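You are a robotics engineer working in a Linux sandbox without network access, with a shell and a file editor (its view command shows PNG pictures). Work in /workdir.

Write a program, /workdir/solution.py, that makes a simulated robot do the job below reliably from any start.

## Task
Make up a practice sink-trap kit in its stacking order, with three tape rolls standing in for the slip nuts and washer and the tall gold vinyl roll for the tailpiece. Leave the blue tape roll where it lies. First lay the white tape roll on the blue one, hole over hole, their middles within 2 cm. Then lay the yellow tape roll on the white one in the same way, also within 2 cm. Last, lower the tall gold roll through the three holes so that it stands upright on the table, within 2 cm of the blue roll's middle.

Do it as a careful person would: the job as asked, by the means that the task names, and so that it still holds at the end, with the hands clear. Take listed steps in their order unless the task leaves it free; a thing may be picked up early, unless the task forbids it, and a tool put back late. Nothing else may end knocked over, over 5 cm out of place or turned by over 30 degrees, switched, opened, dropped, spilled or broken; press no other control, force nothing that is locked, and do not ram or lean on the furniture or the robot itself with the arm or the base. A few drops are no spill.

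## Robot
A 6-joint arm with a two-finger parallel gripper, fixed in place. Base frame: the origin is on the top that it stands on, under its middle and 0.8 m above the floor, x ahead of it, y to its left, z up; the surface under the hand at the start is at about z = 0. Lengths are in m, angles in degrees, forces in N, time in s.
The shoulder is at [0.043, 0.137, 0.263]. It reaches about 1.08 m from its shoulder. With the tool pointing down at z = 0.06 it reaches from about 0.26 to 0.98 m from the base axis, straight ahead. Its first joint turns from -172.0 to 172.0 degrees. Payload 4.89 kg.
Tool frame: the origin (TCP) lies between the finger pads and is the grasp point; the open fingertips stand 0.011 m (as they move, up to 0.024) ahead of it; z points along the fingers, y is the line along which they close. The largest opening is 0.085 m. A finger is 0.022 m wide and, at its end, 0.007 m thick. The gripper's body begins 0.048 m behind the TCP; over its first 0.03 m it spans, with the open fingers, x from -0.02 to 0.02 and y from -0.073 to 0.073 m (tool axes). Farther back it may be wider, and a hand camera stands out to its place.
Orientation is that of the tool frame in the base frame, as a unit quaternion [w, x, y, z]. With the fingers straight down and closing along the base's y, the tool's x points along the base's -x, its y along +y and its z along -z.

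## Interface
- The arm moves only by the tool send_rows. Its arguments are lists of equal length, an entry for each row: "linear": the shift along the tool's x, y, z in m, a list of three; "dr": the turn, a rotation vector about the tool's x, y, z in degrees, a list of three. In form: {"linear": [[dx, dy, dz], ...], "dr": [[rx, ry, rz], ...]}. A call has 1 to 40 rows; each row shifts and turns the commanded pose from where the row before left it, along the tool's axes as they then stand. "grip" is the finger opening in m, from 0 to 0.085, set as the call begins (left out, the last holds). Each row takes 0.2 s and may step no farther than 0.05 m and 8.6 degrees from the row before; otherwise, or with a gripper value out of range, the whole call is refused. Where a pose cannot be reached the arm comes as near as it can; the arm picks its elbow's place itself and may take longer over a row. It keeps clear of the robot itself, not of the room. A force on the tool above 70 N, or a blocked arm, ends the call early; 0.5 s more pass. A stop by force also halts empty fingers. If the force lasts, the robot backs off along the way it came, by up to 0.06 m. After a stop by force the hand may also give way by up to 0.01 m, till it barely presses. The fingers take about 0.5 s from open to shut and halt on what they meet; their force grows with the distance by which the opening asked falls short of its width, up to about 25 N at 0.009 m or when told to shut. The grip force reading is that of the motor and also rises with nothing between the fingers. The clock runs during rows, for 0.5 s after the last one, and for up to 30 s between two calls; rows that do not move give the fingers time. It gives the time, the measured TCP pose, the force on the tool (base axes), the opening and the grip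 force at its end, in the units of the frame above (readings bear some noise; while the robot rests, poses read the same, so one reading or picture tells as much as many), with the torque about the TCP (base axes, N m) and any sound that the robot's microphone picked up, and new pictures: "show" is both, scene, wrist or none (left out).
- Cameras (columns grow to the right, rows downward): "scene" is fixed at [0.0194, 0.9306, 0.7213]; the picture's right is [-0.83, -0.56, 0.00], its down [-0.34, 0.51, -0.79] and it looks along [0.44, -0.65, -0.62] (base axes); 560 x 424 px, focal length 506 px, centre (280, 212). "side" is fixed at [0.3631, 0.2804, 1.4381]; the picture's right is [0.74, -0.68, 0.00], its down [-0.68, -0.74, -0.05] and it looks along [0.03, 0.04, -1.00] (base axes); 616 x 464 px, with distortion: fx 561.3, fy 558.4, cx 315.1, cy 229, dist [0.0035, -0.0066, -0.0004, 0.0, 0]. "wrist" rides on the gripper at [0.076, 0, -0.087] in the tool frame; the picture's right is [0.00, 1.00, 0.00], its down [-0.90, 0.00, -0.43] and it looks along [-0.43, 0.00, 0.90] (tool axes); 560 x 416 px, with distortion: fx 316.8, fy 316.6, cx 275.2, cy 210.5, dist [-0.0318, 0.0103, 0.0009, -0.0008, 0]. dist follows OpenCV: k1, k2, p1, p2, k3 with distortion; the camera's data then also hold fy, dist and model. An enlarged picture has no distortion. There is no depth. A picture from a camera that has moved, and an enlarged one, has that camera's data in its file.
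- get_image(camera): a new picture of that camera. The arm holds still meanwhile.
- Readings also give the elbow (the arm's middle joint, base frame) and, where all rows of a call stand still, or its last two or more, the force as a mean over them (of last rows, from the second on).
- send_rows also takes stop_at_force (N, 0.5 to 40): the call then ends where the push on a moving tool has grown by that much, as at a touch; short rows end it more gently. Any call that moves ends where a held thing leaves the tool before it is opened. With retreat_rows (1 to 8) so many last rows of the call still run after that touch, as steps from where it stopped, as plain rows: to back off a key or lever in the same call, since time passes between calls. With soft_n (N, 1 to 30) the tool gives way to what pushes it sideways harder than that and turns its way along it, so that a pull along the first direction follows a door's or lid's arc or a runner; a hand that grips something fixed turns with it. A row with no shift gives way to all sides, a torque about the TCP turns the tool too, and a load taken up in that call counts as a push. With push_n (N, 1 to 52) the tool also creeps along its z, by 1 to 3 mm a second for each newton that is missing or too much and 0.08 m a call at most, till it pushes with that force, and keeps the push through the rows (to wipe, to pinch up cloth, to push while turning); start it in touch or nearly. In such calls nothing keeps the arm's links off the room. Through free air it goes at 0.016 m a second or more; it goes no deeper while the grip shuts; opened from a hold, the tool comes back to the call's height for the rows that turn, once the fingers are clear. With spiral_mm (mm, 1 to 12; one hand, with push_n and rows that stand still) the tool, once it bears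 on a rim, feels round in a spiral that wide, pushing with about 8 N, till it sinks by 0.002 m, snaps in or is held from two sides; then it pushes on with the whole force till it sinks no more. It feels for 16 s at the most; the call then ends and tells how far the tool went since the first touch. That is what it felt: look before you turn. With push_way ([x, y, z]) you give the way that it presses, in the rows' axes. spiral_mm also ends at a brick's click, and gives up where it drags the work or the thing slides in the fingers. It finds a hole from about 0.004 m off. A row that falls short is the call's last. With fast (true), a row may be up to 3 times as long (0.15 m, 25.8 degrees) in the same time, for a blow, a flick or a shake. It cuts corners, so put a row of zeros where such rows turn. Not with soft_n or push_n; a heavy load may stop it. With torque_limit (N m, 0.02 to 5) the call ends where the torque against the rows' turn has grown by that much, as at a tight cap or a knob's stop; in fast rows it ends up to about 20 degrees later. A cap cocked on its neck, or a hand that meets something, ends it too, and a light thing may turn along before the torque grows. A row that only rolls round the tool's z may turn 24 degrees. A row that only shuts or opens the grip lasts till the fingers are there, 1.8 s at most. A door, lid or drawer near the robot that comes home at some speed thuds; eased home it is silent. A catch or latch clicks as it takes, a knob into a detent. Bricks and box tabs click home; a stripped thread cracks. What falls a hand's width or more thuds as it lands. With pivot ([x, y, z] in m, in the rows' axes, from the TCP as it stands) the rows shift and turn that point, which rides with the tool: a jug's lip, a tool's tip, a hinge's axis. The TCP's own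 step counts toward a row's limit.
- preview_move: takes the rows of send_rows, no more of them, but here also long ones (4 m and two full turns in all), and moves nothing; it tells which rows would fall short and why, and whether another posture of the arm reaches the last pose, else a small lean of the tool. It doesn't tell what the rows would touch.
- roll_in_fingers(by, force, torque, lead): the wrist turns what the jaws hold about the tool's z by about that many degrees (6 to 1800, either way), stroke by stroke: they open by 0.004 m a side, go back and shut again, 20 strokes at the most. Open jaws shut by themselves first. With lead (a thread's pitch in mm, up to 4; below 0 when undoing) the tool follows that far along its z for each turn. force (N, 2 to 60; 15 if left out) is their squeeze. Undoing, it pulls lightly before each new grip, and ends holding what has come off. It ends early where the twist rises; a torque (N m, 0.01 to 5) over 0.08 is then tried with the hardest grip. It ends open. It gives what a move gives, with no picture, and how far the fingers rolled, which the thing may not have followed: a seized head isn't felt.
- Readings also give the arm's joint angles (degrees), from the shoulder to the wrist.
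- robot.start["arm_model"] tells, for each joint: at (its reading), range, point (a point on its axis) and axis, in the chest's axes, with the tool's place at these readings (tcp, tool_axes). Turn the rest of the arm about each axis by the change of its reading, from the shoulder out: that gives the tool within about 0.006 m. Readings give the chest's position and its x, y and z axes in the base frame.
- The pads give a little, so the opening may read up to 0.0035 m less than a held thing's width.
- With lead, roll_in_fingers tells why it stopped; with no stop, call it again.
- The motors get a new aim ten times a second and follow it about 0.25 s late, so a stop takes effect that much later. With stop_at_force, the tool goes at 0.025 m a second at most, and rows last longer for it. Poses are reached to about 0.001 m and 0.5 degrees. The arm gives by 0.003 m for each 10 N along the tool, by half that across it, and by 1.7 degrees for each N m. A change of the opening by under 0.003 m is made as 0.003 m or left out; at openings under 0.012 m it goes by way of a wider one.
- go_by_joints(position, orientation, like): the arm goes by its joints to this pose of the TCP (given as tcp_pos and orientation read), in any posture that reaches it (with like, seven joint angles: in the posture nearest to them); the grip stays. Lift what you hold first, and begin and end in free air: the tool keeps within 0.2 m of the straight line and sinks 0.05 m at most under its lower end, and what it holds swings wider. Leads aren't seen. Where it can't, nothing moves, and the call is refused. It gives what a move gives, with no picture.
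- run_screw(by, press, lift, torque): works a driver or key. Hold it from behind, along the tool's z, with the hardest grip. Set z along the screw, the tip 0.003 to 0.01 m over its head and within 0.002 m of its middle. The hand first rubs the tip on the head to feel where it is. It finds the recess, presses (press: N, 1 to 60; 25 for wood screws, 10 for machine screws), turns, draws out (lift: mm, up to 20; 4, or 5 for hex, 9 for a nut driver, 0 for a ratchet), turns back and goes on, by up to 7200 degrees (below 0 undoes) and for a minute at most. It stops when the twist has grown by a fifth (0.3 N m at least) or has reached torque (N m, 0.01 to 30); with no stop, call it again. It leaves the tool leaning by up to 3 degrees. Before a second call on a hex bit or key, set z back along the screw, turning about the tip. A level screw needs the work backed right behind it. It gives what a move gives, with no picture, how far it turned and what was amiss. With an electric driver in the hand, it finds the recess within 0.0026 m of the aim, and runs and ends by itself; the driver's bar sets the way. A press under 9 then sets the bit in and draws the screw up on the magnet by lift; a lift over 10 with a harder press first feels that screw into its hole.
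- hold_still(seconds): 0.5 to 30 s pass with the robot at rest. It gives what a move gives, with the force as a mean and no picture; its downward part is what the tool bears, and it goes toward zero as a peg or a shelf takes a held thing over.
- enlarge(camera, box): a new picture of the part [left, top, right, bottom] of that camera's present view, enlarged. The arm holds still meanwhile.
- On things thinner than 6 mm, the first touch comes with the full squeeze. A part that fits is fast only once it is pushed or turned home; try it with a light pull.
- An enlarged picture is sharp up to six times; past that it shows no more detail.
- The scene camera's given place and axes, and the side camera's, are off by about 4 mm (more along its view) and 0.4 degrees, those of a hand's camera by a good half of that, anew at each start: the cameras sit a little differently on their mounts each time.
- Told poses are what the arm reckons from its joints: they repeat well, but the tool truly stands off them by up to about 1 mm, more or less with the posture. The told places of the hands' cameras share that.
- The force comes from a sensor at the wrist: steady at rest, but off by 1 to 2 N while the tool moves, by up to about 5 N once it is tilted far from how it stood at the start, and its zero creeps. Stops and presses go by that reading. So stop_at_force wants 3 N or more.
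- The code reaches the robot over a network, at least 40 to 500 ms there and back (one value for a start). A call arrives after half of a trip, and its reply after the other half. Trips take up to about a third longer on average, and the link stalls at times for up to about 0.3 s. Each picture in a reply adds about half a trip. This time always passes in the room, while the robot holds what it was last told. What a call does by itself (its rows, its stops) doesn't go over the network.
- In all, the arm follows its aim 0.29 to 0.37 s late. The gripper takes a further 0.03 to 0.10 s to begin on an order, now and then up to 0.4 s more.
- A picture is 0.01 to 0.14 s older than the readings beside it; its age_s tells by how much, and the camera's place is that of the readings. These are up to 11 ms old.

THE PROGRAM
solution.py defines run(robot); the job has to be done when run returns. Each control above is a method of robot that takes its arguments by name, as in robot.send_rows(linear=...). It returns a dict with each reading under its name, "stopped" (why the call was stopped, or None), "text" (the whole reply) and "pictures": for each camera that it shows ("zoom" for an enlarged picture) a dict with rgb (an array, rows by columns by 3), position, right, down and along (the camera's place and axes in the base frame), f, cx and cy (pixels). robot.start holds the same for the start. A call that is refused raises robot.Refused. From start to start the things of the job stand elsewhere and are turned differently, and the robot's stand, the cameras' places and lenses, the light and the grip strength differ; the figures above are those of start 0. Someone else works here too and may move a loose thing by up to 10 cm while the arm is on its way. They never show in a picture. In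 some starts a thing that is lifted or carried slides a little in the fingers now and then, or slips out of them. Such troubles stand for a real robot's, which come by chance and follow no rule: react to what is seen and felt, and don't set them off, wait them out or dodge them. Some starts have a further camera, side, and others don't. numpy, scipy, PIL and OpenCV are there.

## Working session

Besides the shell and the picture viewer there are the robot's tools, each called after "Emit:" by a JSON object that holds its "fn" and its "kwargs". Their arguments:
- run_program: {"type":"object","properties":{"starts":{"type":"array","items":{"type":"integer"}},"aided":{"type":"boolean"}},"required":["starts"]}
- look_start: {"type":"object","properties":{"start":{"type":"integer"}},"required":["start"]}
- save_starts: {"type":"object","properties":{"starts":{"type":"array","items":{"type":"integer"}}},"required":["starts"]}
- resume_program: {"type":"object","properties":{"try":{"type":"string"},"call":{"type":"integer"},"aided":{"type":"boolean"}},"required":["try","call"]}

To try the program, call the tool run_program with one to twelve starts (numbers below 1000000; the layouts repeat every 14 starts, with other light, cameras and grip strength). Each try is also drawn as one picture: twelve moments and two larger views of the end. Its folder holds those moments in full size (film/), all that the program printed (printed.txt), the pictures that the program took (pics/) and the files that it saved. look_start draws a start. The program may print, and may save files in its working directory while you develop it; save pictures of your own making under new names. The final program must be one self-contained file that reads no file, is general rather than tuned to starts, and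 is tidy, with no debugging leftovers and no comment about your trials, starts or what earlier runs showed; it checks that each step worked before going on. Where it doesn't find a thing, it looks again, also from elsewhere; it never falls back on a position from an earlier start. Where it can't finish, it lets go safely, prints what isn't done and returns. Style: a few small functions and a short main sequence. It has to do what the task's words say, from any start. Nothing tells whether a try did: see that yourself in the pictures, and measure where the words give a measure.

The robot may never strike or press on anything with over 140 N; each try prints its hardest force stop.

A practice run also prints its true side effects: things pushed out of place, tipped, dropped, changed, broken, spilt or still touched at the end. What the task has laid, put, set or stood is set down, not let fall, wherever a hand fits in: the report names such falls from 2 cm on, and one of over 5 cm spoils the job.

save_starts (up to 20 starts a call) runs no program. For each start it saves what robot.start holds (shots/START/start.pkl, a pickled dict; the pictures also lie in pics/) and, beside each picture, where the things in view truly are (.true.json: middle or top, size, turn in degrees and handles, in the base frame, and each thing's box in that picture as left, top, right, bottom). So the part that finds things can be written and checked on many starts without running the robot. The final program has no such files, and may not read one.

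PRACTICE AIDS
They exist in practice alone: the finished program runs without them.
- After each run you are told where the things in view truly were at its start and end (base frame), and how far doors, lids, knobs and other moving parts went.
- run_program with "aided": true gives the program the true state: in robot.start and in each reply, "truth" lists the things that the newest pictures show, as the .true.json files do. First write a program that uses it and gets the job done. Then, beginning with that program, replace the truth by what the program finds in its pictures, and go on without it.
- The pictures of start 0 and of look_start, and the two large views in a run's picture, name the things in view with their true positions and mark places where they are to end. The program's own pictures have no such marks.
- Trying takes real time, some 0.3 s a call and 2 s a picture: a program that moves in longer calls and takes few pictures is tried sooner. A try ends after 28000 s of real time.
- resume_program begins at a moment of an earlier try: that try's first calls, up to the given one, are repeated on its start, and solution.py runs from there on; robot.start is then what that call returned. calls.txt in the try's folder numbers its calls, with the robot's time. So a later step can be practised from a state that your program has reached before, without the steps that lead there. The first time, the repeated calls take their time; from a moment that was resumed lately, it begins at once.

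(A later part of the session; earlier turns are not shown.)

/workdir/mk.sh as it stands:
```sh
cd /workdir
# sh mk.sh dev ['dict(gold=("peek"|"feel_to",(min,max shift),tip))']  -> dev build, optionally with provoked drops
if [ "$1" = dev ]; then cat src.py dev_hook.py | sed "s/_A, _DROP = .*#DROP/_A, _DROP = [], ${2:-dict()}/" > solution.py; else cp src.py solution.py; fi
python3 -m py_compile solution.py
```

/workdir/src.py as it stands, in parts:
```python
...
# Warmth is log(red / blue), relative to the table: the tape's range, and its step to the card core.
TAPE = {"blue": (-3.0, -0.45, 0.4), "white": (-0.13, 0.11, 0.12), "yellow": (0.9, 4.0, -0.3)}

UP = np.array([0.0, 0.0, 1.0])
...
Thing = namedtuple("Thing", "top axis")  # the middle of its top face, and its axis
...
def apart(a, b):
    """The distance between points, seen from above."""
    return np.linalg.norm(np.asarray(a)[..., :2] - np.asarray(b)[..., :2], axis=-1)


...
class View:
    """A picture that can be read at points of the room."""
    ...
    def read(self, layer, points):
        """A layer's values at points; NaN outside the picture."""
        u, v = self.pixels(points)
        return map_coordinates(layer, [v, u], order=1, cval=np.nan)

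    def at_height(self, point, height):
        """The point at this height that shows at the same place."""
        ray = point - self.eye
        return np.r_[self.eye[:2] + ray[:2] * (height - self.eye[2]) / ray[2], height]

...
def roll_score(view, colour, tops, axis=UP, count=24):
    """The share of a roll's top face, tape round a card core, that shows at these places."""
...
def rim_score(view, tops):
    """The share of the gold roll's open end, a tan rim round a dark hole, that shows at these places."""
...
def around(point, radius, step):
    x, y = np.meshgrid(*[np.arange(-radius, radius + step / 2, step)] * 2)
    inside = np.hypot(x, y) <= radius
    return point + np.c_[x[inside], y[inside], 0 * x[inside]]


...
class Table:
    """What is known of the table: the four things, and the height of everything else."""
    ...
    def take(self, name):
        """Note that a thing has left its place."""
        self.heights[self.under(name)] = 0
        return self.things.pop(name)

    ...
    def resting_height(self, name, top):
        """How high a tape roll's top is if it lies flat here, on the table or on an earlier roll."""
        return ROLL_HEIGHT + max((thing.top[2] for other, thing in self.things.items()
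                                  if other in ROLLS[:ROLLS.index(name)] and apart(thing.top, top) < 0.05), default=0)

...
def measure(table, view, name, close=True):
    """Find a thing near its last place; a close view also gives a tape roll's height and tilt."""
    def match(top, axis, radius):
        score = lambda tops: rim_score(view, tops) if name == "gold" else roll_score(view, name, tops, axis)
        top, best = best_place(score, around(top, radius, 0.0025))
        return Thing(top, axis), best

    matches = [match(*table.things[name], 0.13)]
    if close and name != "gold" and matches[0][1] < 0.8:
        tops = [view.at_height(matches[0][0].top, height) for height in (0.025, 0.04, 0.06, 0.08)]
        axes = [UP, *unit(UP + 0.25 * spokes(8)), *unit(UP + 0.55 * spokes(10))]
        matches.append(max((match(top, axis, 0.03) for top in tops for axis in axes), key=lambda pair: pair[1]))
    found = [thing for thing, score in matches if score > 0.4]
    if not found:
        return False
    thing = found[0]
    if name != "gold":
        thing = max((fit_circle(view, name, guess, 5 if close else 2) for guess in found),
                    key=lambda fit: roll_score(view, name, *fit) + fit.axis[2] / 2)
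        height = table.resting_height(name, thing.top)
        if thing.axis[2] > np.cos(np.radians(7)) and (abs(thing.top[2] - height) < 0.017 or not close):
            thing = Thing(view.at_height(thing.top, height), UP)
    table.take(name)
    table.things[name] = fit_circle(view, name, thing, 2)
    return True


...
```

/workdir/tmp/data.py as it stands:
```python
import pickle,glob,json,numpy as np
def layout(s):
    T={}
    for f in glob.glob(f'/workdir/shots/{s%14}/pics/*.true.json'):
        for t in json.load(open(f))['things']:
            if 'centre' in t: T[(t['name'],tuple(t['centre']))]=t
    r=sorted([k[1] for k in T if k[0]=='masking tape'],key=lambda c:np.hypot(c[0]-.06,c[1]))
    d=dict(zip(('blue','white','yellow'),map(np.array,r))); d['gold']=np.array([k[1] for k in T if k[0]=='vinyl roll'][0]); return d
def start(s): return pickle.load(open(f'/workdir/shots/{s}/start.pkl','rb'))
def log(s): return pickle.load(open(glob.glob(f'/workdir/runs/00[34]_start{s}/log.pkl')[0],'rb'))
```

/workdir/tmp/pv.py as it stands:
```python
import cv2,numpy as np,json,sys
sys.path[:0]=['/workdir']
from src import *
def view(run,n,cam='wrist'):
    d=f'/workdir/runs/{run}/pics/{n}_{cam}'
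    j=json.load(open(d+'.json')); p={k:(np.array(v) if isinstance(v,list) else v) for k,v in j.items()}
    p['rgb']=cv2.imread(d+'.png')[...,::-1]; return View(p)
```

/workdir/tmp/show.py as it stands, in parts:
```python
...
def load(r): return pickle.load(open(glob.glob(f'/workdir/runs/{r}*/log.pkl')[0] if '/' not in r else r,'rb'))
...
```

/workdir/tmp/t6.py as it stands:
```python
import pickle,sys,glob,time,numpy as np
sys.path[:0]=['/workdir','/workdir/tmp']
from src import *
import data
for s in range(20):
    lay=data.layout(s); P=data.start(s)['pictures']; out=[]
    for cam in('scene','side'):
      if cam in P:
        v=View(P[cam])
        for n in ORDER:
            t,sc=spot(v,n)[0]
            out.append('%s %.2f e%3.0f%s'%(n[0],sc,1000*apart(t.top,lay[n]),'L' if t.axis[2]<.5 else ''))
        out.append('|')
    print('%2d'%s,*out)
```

```bash
cd /workdir && cp src.py tmp/src_v6.py && python3 - <<'E'
s=open('src.py').read()
def rep(a,b,n=1):
    global s
    assert s.count(a)==n,(a,s.count(a)); s=s.replace(a,b)
def cut(a,b,new=''):
    global s
    i=s.index(a); j=s.index(b,i); s=s[:i]+new+s[j:]
rep('"yellow": (0.9, 4.0, -0.3)','"yellow": (0.7, 4.0, -0.3)')
rep('''        return Thing(top, axis), best

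''','''        return Thing(top, axis), best

    def lies_flat(fit):
        rests = abs(fit.top[2] - table.resting_height(name, fit.top)) < 0.017
        return fit.axis[2] > np.cos(np.radians(7)) and (rests or not close)

''')
cut('''                    key=lambda fit: roll_score''','''    table.take(name)
    table.things[name] = fit_circle''','''                    key=lambda fit: roll_score(view, name, *fit) + fit.axis[2] / 2 + 0.1 * lies_flat(fit))
        if lies_flat(thing):
            thing = Thing(view.at_height(thing.top, table.resting_height(name, thing.top)), UP)
''')
open('src.py','w').write(s)
E
python3 tmp/t13.py 2>&1 | tail -28
python3 - <<'E'
import sys; sys.path[:0]=['/workdir/tmp']
from pv import *
import pickle,glob
T=Table(); T.things={'blue':Thing(np.array([.384,.258,.025]),UP),'white':Thing(np.array([.381,.258,.05]),UP),'yellow':Thing(np.array([.379,.256,.075]),UP)}
print(measure(T,view('018_start108','111'),'yellow'),T.things['yellow'])
R=[]
for f in sorted(glob.glob('/workdir/runs/01[145]*/log.pkl')):
    D=pickle.load(open(f,'rb'))['log']
    for i,e in enumerate(D[:-1]):
        if e['call']!='get_image' or 'wrist' not in e['pics']: continue
        th=D[i+1]['things'].get('gold')
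        if th is None or 'gold' not in e['things'] or np.allclose(th[0],e['things']['gold'][0]) or th[1][2]<1: continue
        v=View(e['pics']['wrist']); t=th[0]; pts=around(t,.13,.0025); sc=rim_score(v,pts)
        tr=[x for x in e['out']['truth'] if x['name']=='vinyl roll']
        R.append((sc[apart(pts,t)<.01].max(),sc[apart(pts,t)>.02].max(),1e3*apart(t,tr[0]['centre']) if tr else -1))
R=np.array(R); print(len(R)); print(np.percentile(R,[0,5,50,95,100],axis=0).round(2))
E
```

```text
010_start14 155 pick yellow True [0.2 5.8] true tilt 34
010_start14 158 pick yellow True [-5.8  3.6] true tilt 34
010_start14 161 pick yellow True [-13.4   6.7] true tilt 34
010_start14 192 pick yellow True [-0.6  3.8] true tilt 14
010_start14 195 pick yellow True [-0.4  3.1] true tilt 14
010_start15 93 pick white True [-0.7  3.6] true tilt 15
010_start15 96 pick white True [-0.7  3. ] true tilt 15
010_start17 90 pick white True [-0.1  3.5] true tilt 16
010_start17 93 pick white True [-0.   3.5] true tilt 16
010_start17 151 pick yellow True [0.4 1.4] true tilt 37
010_start17 154 pick yellow True [0.4 1.5] true tilt 37
010_start18 88 pick white True [0.  2.4] true tilt 18
010_start18 91 pick white True [0.  4.3] true tilt 18
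012_start33 98 pick yellow True [-5.  11.6] true tilt 5
012_start33 108 peek white True [0. 9.] true tilt 0
012_start33 117 assemble yellow True [0. 9.] true tilt 0
013_start38 87 assemble yellow True [ 0.  49.9] true tilt 0
014_start47 93 inspect yellow True [0.  6.9] true tilt 0
014_start49 96 inspect yellow True [0.  6.4] true tilt 0
282
[[-13.4   0.5]
 [  0.    0.9]
 [  0.    2.2]
 [  0.    4.7]
 [  0.4  49.9]]
True Thing(top=array([0.37324349, 0.25541164, 0.075     ]), axis=array([0., 0., 1.]))
83
[[ 0.    0.13 -1.  ]
 [ 0.97  0.14  0.35]
 [ 1.    0.34  2.34]
 [ 1.    0.38  4.78]
 [ 1.    1.   43.31]]
```

```bash
cd /workdir && python3 - <<'E'
import sys; sys.path[:0]=['/workdir/tmp']
from pv import *
import pickle,glob
for f in sorted(glob.glob('/workdir/runs/01[145]*/log.pkl')):
    D=pickle.load(open(f,'rb'))['log']
    for i,e in enumerate(D[:-1]):
        if e['call']!='get_image' or 'wrist' not in e['pics']: continue
        th=D[i+1]['things'].get('gold')
        if th is None or 'gold' not in e['things'] or np.allclose(th[0],e['things']['gold'][0]) or th[1][2]<1: continue
        v=View(e['pics']['wrist']); t=th[0]; pts=around(t,.13,.0025); sc=rim_score(v,pts)
        tr=[x for x in e['out']['truth'] if x['name']=='vinyl roll']
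        r=(sc[apart(pts,t)<.01].max(),sc[apart(pts,t)>.02].max(),1e3*apart(t,tr[0]['centre']) if tr else -1)
        if r[0]<.9 or r[1]>.42 or r[2]>6: print(f.split('/')[-2],i,e['stack'],np.round(r,2),t.round(3),sc.argmax() and pts[sc.argmax()].round(3),tr[0]['centre'] if tr else None)
E
python3 tmp/t6.py | head -20
```

```text
015_start65 7 ['survey', 'search', 'locate', 'look_down', 'view'] [ 0.    1.   43.31] [0.573 0.232 0.305] [0.605 0.205 0.305] [0.607, 0.206, 0.153]
 0 b 1.00 e 16 w 0.98 e 14 y 1.00 e 12 g 1.00 e 17 | b 0.67 e  3 w 0.88 e  3 y 1.00 e  6 g 0.00 e356L |
 1 b 0.99 e  2 w 0.89 e  4 y 1.00 e  5 g 1.00 e  6 | b 1.00 e  5 w 0.89 e  3 y 1.00 e  4 g 0.00 e331L |
 2 b 1.00 e 10 w 1.00 e  8 y 1.00 e  9 g 1.00 e 15 | b 1.00 e  9 w 1.00 e 10 y 1.00 e 10 g 0.00 e602L |
 3 b 1.00 e  6 w 0.98 e  6 y 1.00 e  6 g 1.00 e  3 | b 0.96 e  6 w 0.97 e  5 y 1.00 e  6 g 0.00 e341 |
 4 b 0.85 e  5 w 0.88 e  1 y 1.00 e  3 g 1.00 e  6 | b 1.00 e  3 w 0.98 e  3 y 1.00 e  2 g 0.00 e568L |
 5 b 1.00 e  2 w 0.98 e  3 y 1.00 e  3 g 1.00 e  6 | b 0.88 e  5 w 1.00 e  4 y 1.00 e  5 g 0.00 e344L |
 6 b 0.97 e 10 w 0.91 e 11 y 0.97 e  6 g 1.00 e 16 | b 1.00 e  8 w 0.94 e  9 y 1.00 e  8 g 0.00 e340L |
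 7 b 1.00 e  8 w 0.95 e  4 y 1.00 e  7 g 1.00 e  8 | b 1.00 e  1 w 1.00 e  2 y 1.00 e  2 g 0.00 e574L |
 8 b 1.00 e 27 w 0.81 e 21 y 1.00 e 16 g 1.00 e 31 | b 1.00 e  4 w 0.94 e  5 y 1.00 e  3 g 0.00 e639L |
 9 b 0.96 e 21 w 0.72 e 15 y 0.90 e 18 g 1.00 e 18 | b 1.00 e  5 w 1.00 e  7 y 1.00 e  5 g 0.00 e615L |
10 b 1.00 e  4 w 0.99 e  4 y 1.00 e  6 g 0.99 e  9 | b 0.59 e  2 w 0.95 e  3 y 1.00 e  2 g 0.64 e  5 |
11 b 1.00 e  3 w 0.85 e  2 y 1.00 e  5 g 1.00 e  7 | b 1.00 e  2 w 1.00 e  3 y 1.00 e  2 g 0.00 e298L |
12 b 1.00 e 14 w 0.91 e 14 y 1.00 e 15 g 1.00 e293L | b 0.48 e  6 w 0.84 e  6 y 1.00 e  6 g 0.00 e493L |
13 b 1.00 e  3 w 0.84 e  3 y 1.00 e  4 g 1.00 e  8 | b 1.00 e  1 w 0.96 e  2 y 1.00 e  2 g 0.00 e363L |
14 b 1.00 e  8 w 0.88 e 12 y 1.00 e  8 g 0.99 e  4 | b 1.00 e  0 w 0.97 e  2 y 1.00 e  2 g 0.02 e337 |
15 b 1.00 e  4 w 0.86 e  4 y 1.00 e  4 g 1.00 e 10 | b 1.00 e  9 w 0.79 e  7 y 1.00 e  9 g 0.00 e331L |
16 b 1.00 e  4 w 0.71 e  6 y 0.87 e  2 g 1.00 e  4 | b 0.88 e  5 w 0.97 e  4 y 1.00 e  6 g 0.00 e602L |
17 b 0.99 e 20 w 0.91 e 20 y 1.00 e 18 g 1.00 e 19 | b 1.00 e  4 w 1.00 e  2 y 1.00 e  2 g 0.00 e356L |
18 b 0.75 e  8 w 0.91 e  4 y 1.00 e  4 g 1.00 e 12 | b 1.00 e  1 w 1.00 e  2 y 1.00 e  3 g 0.00 e568L |
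19 b 1.00 e  3 w 0.76 e  4 y 0.83 e  8 g 1.00 e  4 | b 1.00 e  7 w 0.85 e  6 y 1.00 e  9 g 0.00 e344L |
```

```bash
cd /workdir && sh mk.sh && cmp src.py solution.py && cp src.py tmp/src_v7.py && md5sum solution.py && awk 'length>120' solution.py | wc -l
```

```text
1dbc8898f8c2dec365b0c42b42221621  solution.py
0
```

Emit:
{"fn": "run_program", "kwargs": {"starts": [214,215,216,217,218,219,220], "aided": false}}

```text
start 214: the program ran to its end; ended at 209 s after 122 calls; force stops 0; side effects: none; picture: runs/019_start214/film.png
truly, at the start (base frame, m): masking tape middle [0.411, 0.436, 0.013], turned 118.0 degrees; masking tape middle [0.494, 0.087, 0.013], turned -135.0 degrees; masking tape middle [0.649, 0.629, 0.013], turned 40.0 degrees; vinyl roll middle [0.564, 0.236, 0.153], turned -136.0 degrees; craft table top [0.728, 0.262, 0.0], turned -135.0 degrees; vinyl overhang middle [0.702, 0.36, 0.036], its own corners [[0.7, 0.364, 0.0], [0.7, 0.364, 0.0], [0.704, 0.355, 0.0], [0.704, 0.355, 0.0]], 39% lying open
truly, at the end (base frame, m): masking tape middle [0.493, 0.091, 0.038], turned 122.0 degrees; masking tape middle [0.494, 0.087, 0.013], turned -135.0 degrees; masking tape middle [0.491, 0.09, 0.063], turned 63.0 degrees; vinyl roll middle [0.495, 0.093, 0.153], turned -141.0 degrees; craft table top [0.728, 0.262, 0.0], turned -135.0 degrees; blank tumbler middle [0.474, -0.085, 0.103], turned -135.0 degrees
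truly, parts that move: alcohol spray trigger turns from 0 (shut) to 20 (open) degrees: -0 at the start, -0 to -0 on the way, -0 at the end; epoxy resin pump slides from 0 (shut) to 16 (open) mm: -0 at the start, -0 to -0 on the way, -0 at the end; weeding pen button slides from 0 (shut) to 5 (open) mm: -0 at the start, -0 to -0 on the way, -0 at the end; UV lamp key slides from 0 (shut) to 2 (open) mm: -0 at the start, -0 to -0 on the way, -0 at the end
Done: the kit is made up.

start 215: the program ran to its end; ended at 189 s after 116 calls; force stops 0; side effects: none; picture: runs/019_start215/film.png
truly, at the start (base frame, m): masking tape middle [0.119, 0.782, 0.013], turned -28.0 degrees; masking tape middle [0.15, 0.448, 0.013], turned -90.0 degrees; masking tape middle [0.329, 0.867, 0.013], turned 78.0 degrees; vinyl roll middle [0.281, 0.503, 0.153], turned -105.0 degrees; craft table top [0.33, 0.7, 0.0], turned -90.0 degrees; blank tumbler middle [0.395, 0.275, 0.103], turned -90.0 degrees; weeding pen middle [0.41, 0.535, 0.007], turned 21.0 degrees; weeding pen button middle [0.384, 0.597, 0.006], slid to -0.0 (shut 0.0, open 0.005); snowflake tumbler middle [0.338, 0.713, 0.037], turned -112.0 degrees; long vinyl strip middle [0.303, 0.699, 0.012], its own corners [[0.344, 0.67, 0.027], [0.25, 0.735, 0.002], [0.254, 0.739, 0.001], [0.345, 0.671, 0.021]], 100% lying open; tumbler cradle middle [0.245, 0.28, 0.021], turned -90.0 degrees; vinyl sheet middle [0.543, 0.534, 0.0], its own corners [[0.363, 0.546, 0.0], [0.497, 0.36, 0.0], [0.723, 0.523, 0.0], [0.589, 0.709, 0.0]], 100% lying open; vinyl overhang middle [0.242, 0.751, 0.036], its own corners [[0.238, 0.752, 0.0], [0.238, 0.752, 0.0], [0.247, 0.749, 0.0], [0.247, 0.749, 0.0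]], 39% lying open; cured tumbler middle [0.595, 0.27, 0.103], turned -90.0 degrees
truly, at the end (base frame, m): masking tape middle [0.147, 0.451, 0.038], turned -21.0 degrees; masking tape middle [0.15, 0.448, 0.013], turned -90.0 degrees; masking tape middle [0.146, 0.449, 0.063], turned -36.0 degrees; vinyl roll middle [0.144, 0.45, 0.153], turned -93.0 degrees; craft table top [0.33, 0.7, 0.0], turned -90.0 degrees
truly, parts that move: weeding pen button slides from 0 (shut) to 5 (open) mm: -0 at the start, -0 to -0 on the way, -0 at the end; alcohol spray trigger turns from 0 (shut) to 20 (open) degrees: -0 at the start, -0 to -0 on the way, -0 at the end; UV lamp key slides from 0 (shut) to 2 (open) mm: -0 at the start, -0 to -0 on the way, -0 at the end; UV lamp tray slides from 0 (shut) to 85 (open) mm: 0 at the start, 0 to 0 on the way, 0 at the end
Done: the kit is made up.

start 216: the program ran to its end; ended at 306 s after 188 calls; force stops 0; side effects: none; picture: runs/019_start216/film.png
truly, at the start (base frame, m): masking tape middle [0.074, 0.652, 0.013], turned 5.0 degrees; masking tape middle [0.143, 0.431, 0.013], turned -90.0 degrees; masking tape middle [0.092, 0.911, 0.013], turned 176.0 degrees; vinyl roll middle [0.296, 0.473, 0.153], turned -9.0 degrees; craft table top [0.33, 0.7, 0.0], turned -90.0 degrees; blank tumbler middle [0.395, 0.275, 0.103], turned -90.0 degrees; tumbler cradle middle [0.245, 0.28, 0.021], turned -90.0 degrees; cured tumbler middle [0.595, 0.27, 0.103], turned -90.0 degrees; sanding block middle [0.46, 0.185, 0.015], turned 0.0 degrees; vinyl wad middle [0.311, 0.166, 0.01], turned -90.0 degrees; scrap dish middle [0.31, 0.155, 0.015], turned -90.0 degrees; weeding pen middle [0.41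, 0.535, 0.007], turned 21.0 degrees; vinyl wad middle [0.31, 0.14, 0.011], turned -90.0 degrees; mixing cup middle [0.48, 0.105, 0.031], turned -90.0 degrees; weeding pen button middle [0.384, 0.597, 0.006], slid to -0.0 (shut 0.0, open 0.005); vinyl squeegee middle [0.19, 0.149, 0.006], turned -82.0 degrees
truly, at the end (base frame, m): masking tape middle [0.144, 0.434, 0.038], turned -43.0 degrees; masking tape middle [0.143, 0.43, 0.013], turned -90.0 degrees; masking tape middle [0.143, 0.434, 0.063], turned 94.0 degrees; vinyl roll middle [0.141, 0.433, 0.153], turned 9.0 degrees; craft table top [0.33, 0.7, 0.0], turned -90.0 degrees
truly, parts that move: weeding pen button slides from 0 (shut) to 5 (open) mm: -0 at the start, -0 to -0 on the way, -0 at the end; alcohol spray trigger turns from 0 (shut) to 20 (open) degrees: -0 at the start, -0 to -0 on the way, -0 at the end; epoxy resin pump slides from 0 (shut) to 16 (open) mm: -0 at the start, -0 to -0 on the way, -0 at the end
Trouble: the white roll slipped out of the fingers
Trouble: the white roll slipped out of the fingers
Done: the kit is made up.

start 217: the program ran to its end; ended at 229 s after 119 calls; force stops 0; side effects: none; picture: runs/019_start217/film.png
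truly, at the start (base frame, m): masking tape middle [0.475, 0.535, 0.013], turned 123.0 degrees; masking tape middle [0.508, 0.224, 0.013], turned -135.0 degrees; masking tape middle [0.731, 0.563, 0.013], turned -104.0 degrees; vinyl roll middle [0.574, 0.317, 0.153], turned 172.0 degrees; craft table top [0.728, 0.262, 0.0], turned -135.0 degrees; vinyl overhang middle [0.702, 0.36, 0.036], its own corners [[0.7, 0.364, 0.0], [0.7, 0.364, 0.0], [0.704, 0.355, 0.0], [0.704, 0.355, 0.0]], 39% lying open; snowflake tumbler middle [0.743, 0.266, 0.037], turned -156.0 degrees; long vinyl strip middle [0.709, 0.28, 0.012], its own corners [[0.717, 0.231, 0.027], [0.696, 0.343, 0.002], [0.702, 0.343, 0.001], [0.719, 0.231, 0.021]], 100% lying open; tumbler cradle middle [0.371, 0.025, 0.021], turned -135.0 degrees; weeding pen button middle [0.693, 0.151, 0.006], slid to -0.0 (shut 0.0, open 0.005)
truly, at the end (base frame, m): masking tape middle [0.51, 0.228, 0.038], turned 138.0 degrees; masking tape middle [0.508, 0.224, 0.013], turned -135.0 degrees; masking tape middle [0.51, 0.225, 0.063], turned -94.0 degrees; vinyl roll middle [0.506, 0.224, 0.153], turned 166.0 degrees; craft table top [0.728, 0.262, 0.0], turned -135.0 degrees
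truly, parts that move: weeding pen button slides from 0 (shut) to 5 (open) mm: -0 at the start, -0 to -0 on the way, -0 at the end; UV lamp key slides from 0 (shut) to 2 (open) mm: -0 at the start, -0 to -0 on the way, -0 at the end
Done: the kit is made up.

start 218: the program ran to its end; ended at 300 s after 182 calls; force stops 0; side effects: none; picture: runs/019_start218/film.png
truly, at the start (base frame, m): masking tape middle [0.579, 0.057, 0.013], turned 121.0 degrees; masking tape middle [0.346, 0.03, 0.013], turned -180.0 degrees; masking tape middle [0.976, -0.075, 0.013], turned 120.0 degrees; vinyl roll middle [0.463, -0.135, 0.153], turned -74.0 degrees; craft table top [0.7, -0.33, 0.0], turned -180.0 degrees; weeding pen button middle [0.597, -0.384, 0.006], slid to -0.0 (shut 0.0, open 0.005); weeding pen middle [0.535, -0.409, 0.007], turned -69.0 degrees; snowflake tumbler middle [0.713, -0.338, 0.037], turned 159.0 degrees; vinyl overhang middle [0.751, -0.242, 0.036], its own corners [[0.752, -0.237, 0.0], [0.752, -0.237, 0.0], [0.749, -0.246, 0.0], [0.749, -0.246, 0.0]], 39% lying open; blank tumbler middle [0.275, -0.395, 0.103], turned -180.0 degrees; tumbler cradle middle [0.28, -0.245, 0.021], turned -180.0 degrees
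truly, at the end (base frame, m): masking tape middle [0.347, 0.034, 0.038], turned 115.0 degrees; masking tape middle [0.346, 0.03, 0.013], turned 180.0 degrees; masking tape middle [0.345, 0.038, 0.063], turned 9.0 degrees; vinyl roll middle [0.345, 0.038, 0.153], turned -37.0 degrees
truly, parts that move: weeding pen button slides from 0 (shut) to 5 (open) mm: -0 at the start, -0 to -0 on the way, -0 at the end; heat gun switch turns from -12 (shut) to 12 (open) degrees: -12 at the start, -12 to -12 on the way, -12 at the end
Trouble: the white roll slipped out of the fingers
Trouble: the gold roll slipped out of the fingers
Trouble: the gold roll slipped out of the fingers
Done: the kit is made up.

start 219: the program ran to its end; ended at 196 s after 116 calls; force stops 0; side effects: none; picture: runs/019_start219/film.png
truly, at the start (base frame, m): masking tape middle [0.438, 0.474, 0.013], turned -179.0 degrees; masking tape middle [0.41, 0.232, 0.013], turned -135.0 degrees; masking tape middle [0.665, 0.642, 0.013], turned -17.0 degrees; vinyl roll middle [0.607, 0.206, 0.153], turned 122.0 degrees; craft table top [0.728, 0.262, 0.0], turned -135.0 degrees
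truly, at the end (base frame, m): masking tape middle [0.41, 0.231, 0.038], turned 163.0 degrees; masking tape middle [0.41, 0.232, 0.013], turned -135.0 degrees; masking tape middle [0.409, 0.23, 0.063], turned -35.0 degrees; vinyl roll middle [0.407, 0.227, 0.153], turned 97.0 degrees; craft table top [0.728, 0.262, 0.0], turned -135.0 degrees
truly, parts that move: alcohol spray trigger turns from 0 (shut) to 20 (open) degrees: -0 at the start, -0 to -0 on the way, -0 at the end; weeding pen button slides from 0 (shut) to 5 (open) mm: -0 at the start, -0 to -0 on the way, -0 at the end
Done: the kit is made up.

start 220: the program ran to its end; ended at 476 s after 239 calls; force stops 0; side effects: none; picture: runs/019_start220/film.png
truly, at the start (base frame, m): masking tape middle [0.471, 0.506, 0.013], turned 157.0 degrees; masking tape middle [0.384, 0.258, 0.013], turned -135.0 degrees; masking tape middle [0.754, 0.681, 0.013], turned 109.0 degrees; vinyl roll middle [0.528, 0.314, 0.153], turned -99.0 degrees
truly, at the end (base frame, m): masking tape middle [0.386, 0.257, 0.038], turned 130.0 degrees; masking tape middle [0.384, 0.258, 0.013], turned -135.0 degrees; masking tape middle [0.383, 0.257, 0.063], turned 107.0 degrees; vinyl roll middle [0.384, 0.26, 0.153], turned -75.0 degrees; craft table top [0.728, 0.262, 0.0], turned -135.0 degrees
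truly, parts that move: weeding pen button slides from 0 (shut) to 5 (open) mm: -0 at the start, -0 to -0 on the way, -0 at the end; heat gun switch turns from -12 (shut) to 12 (open) degrees: -12 at the start, -12 to -12 on the way, -12 at the end
Trouble: the stack has shifted
Trouble: the gold roll slipped out of the fingers
Trouble: the gold roll slipped out of the fingers
Done: the kit is made up.
```

```bash
cd /workdir && ls && md5sum solution.py && ls -d */ && ls tries 2>/dev/null | tail -20
```

```text
__pycache__
dev_hook.py
mk.sh
pics
runs
shots
solution.py
src.py
start0
tmp
1dbc8898f8c2dec365b0c42b42221621  solution.py
__pycache__/
pics/
runs/
shots/
start0/
tmp/
```

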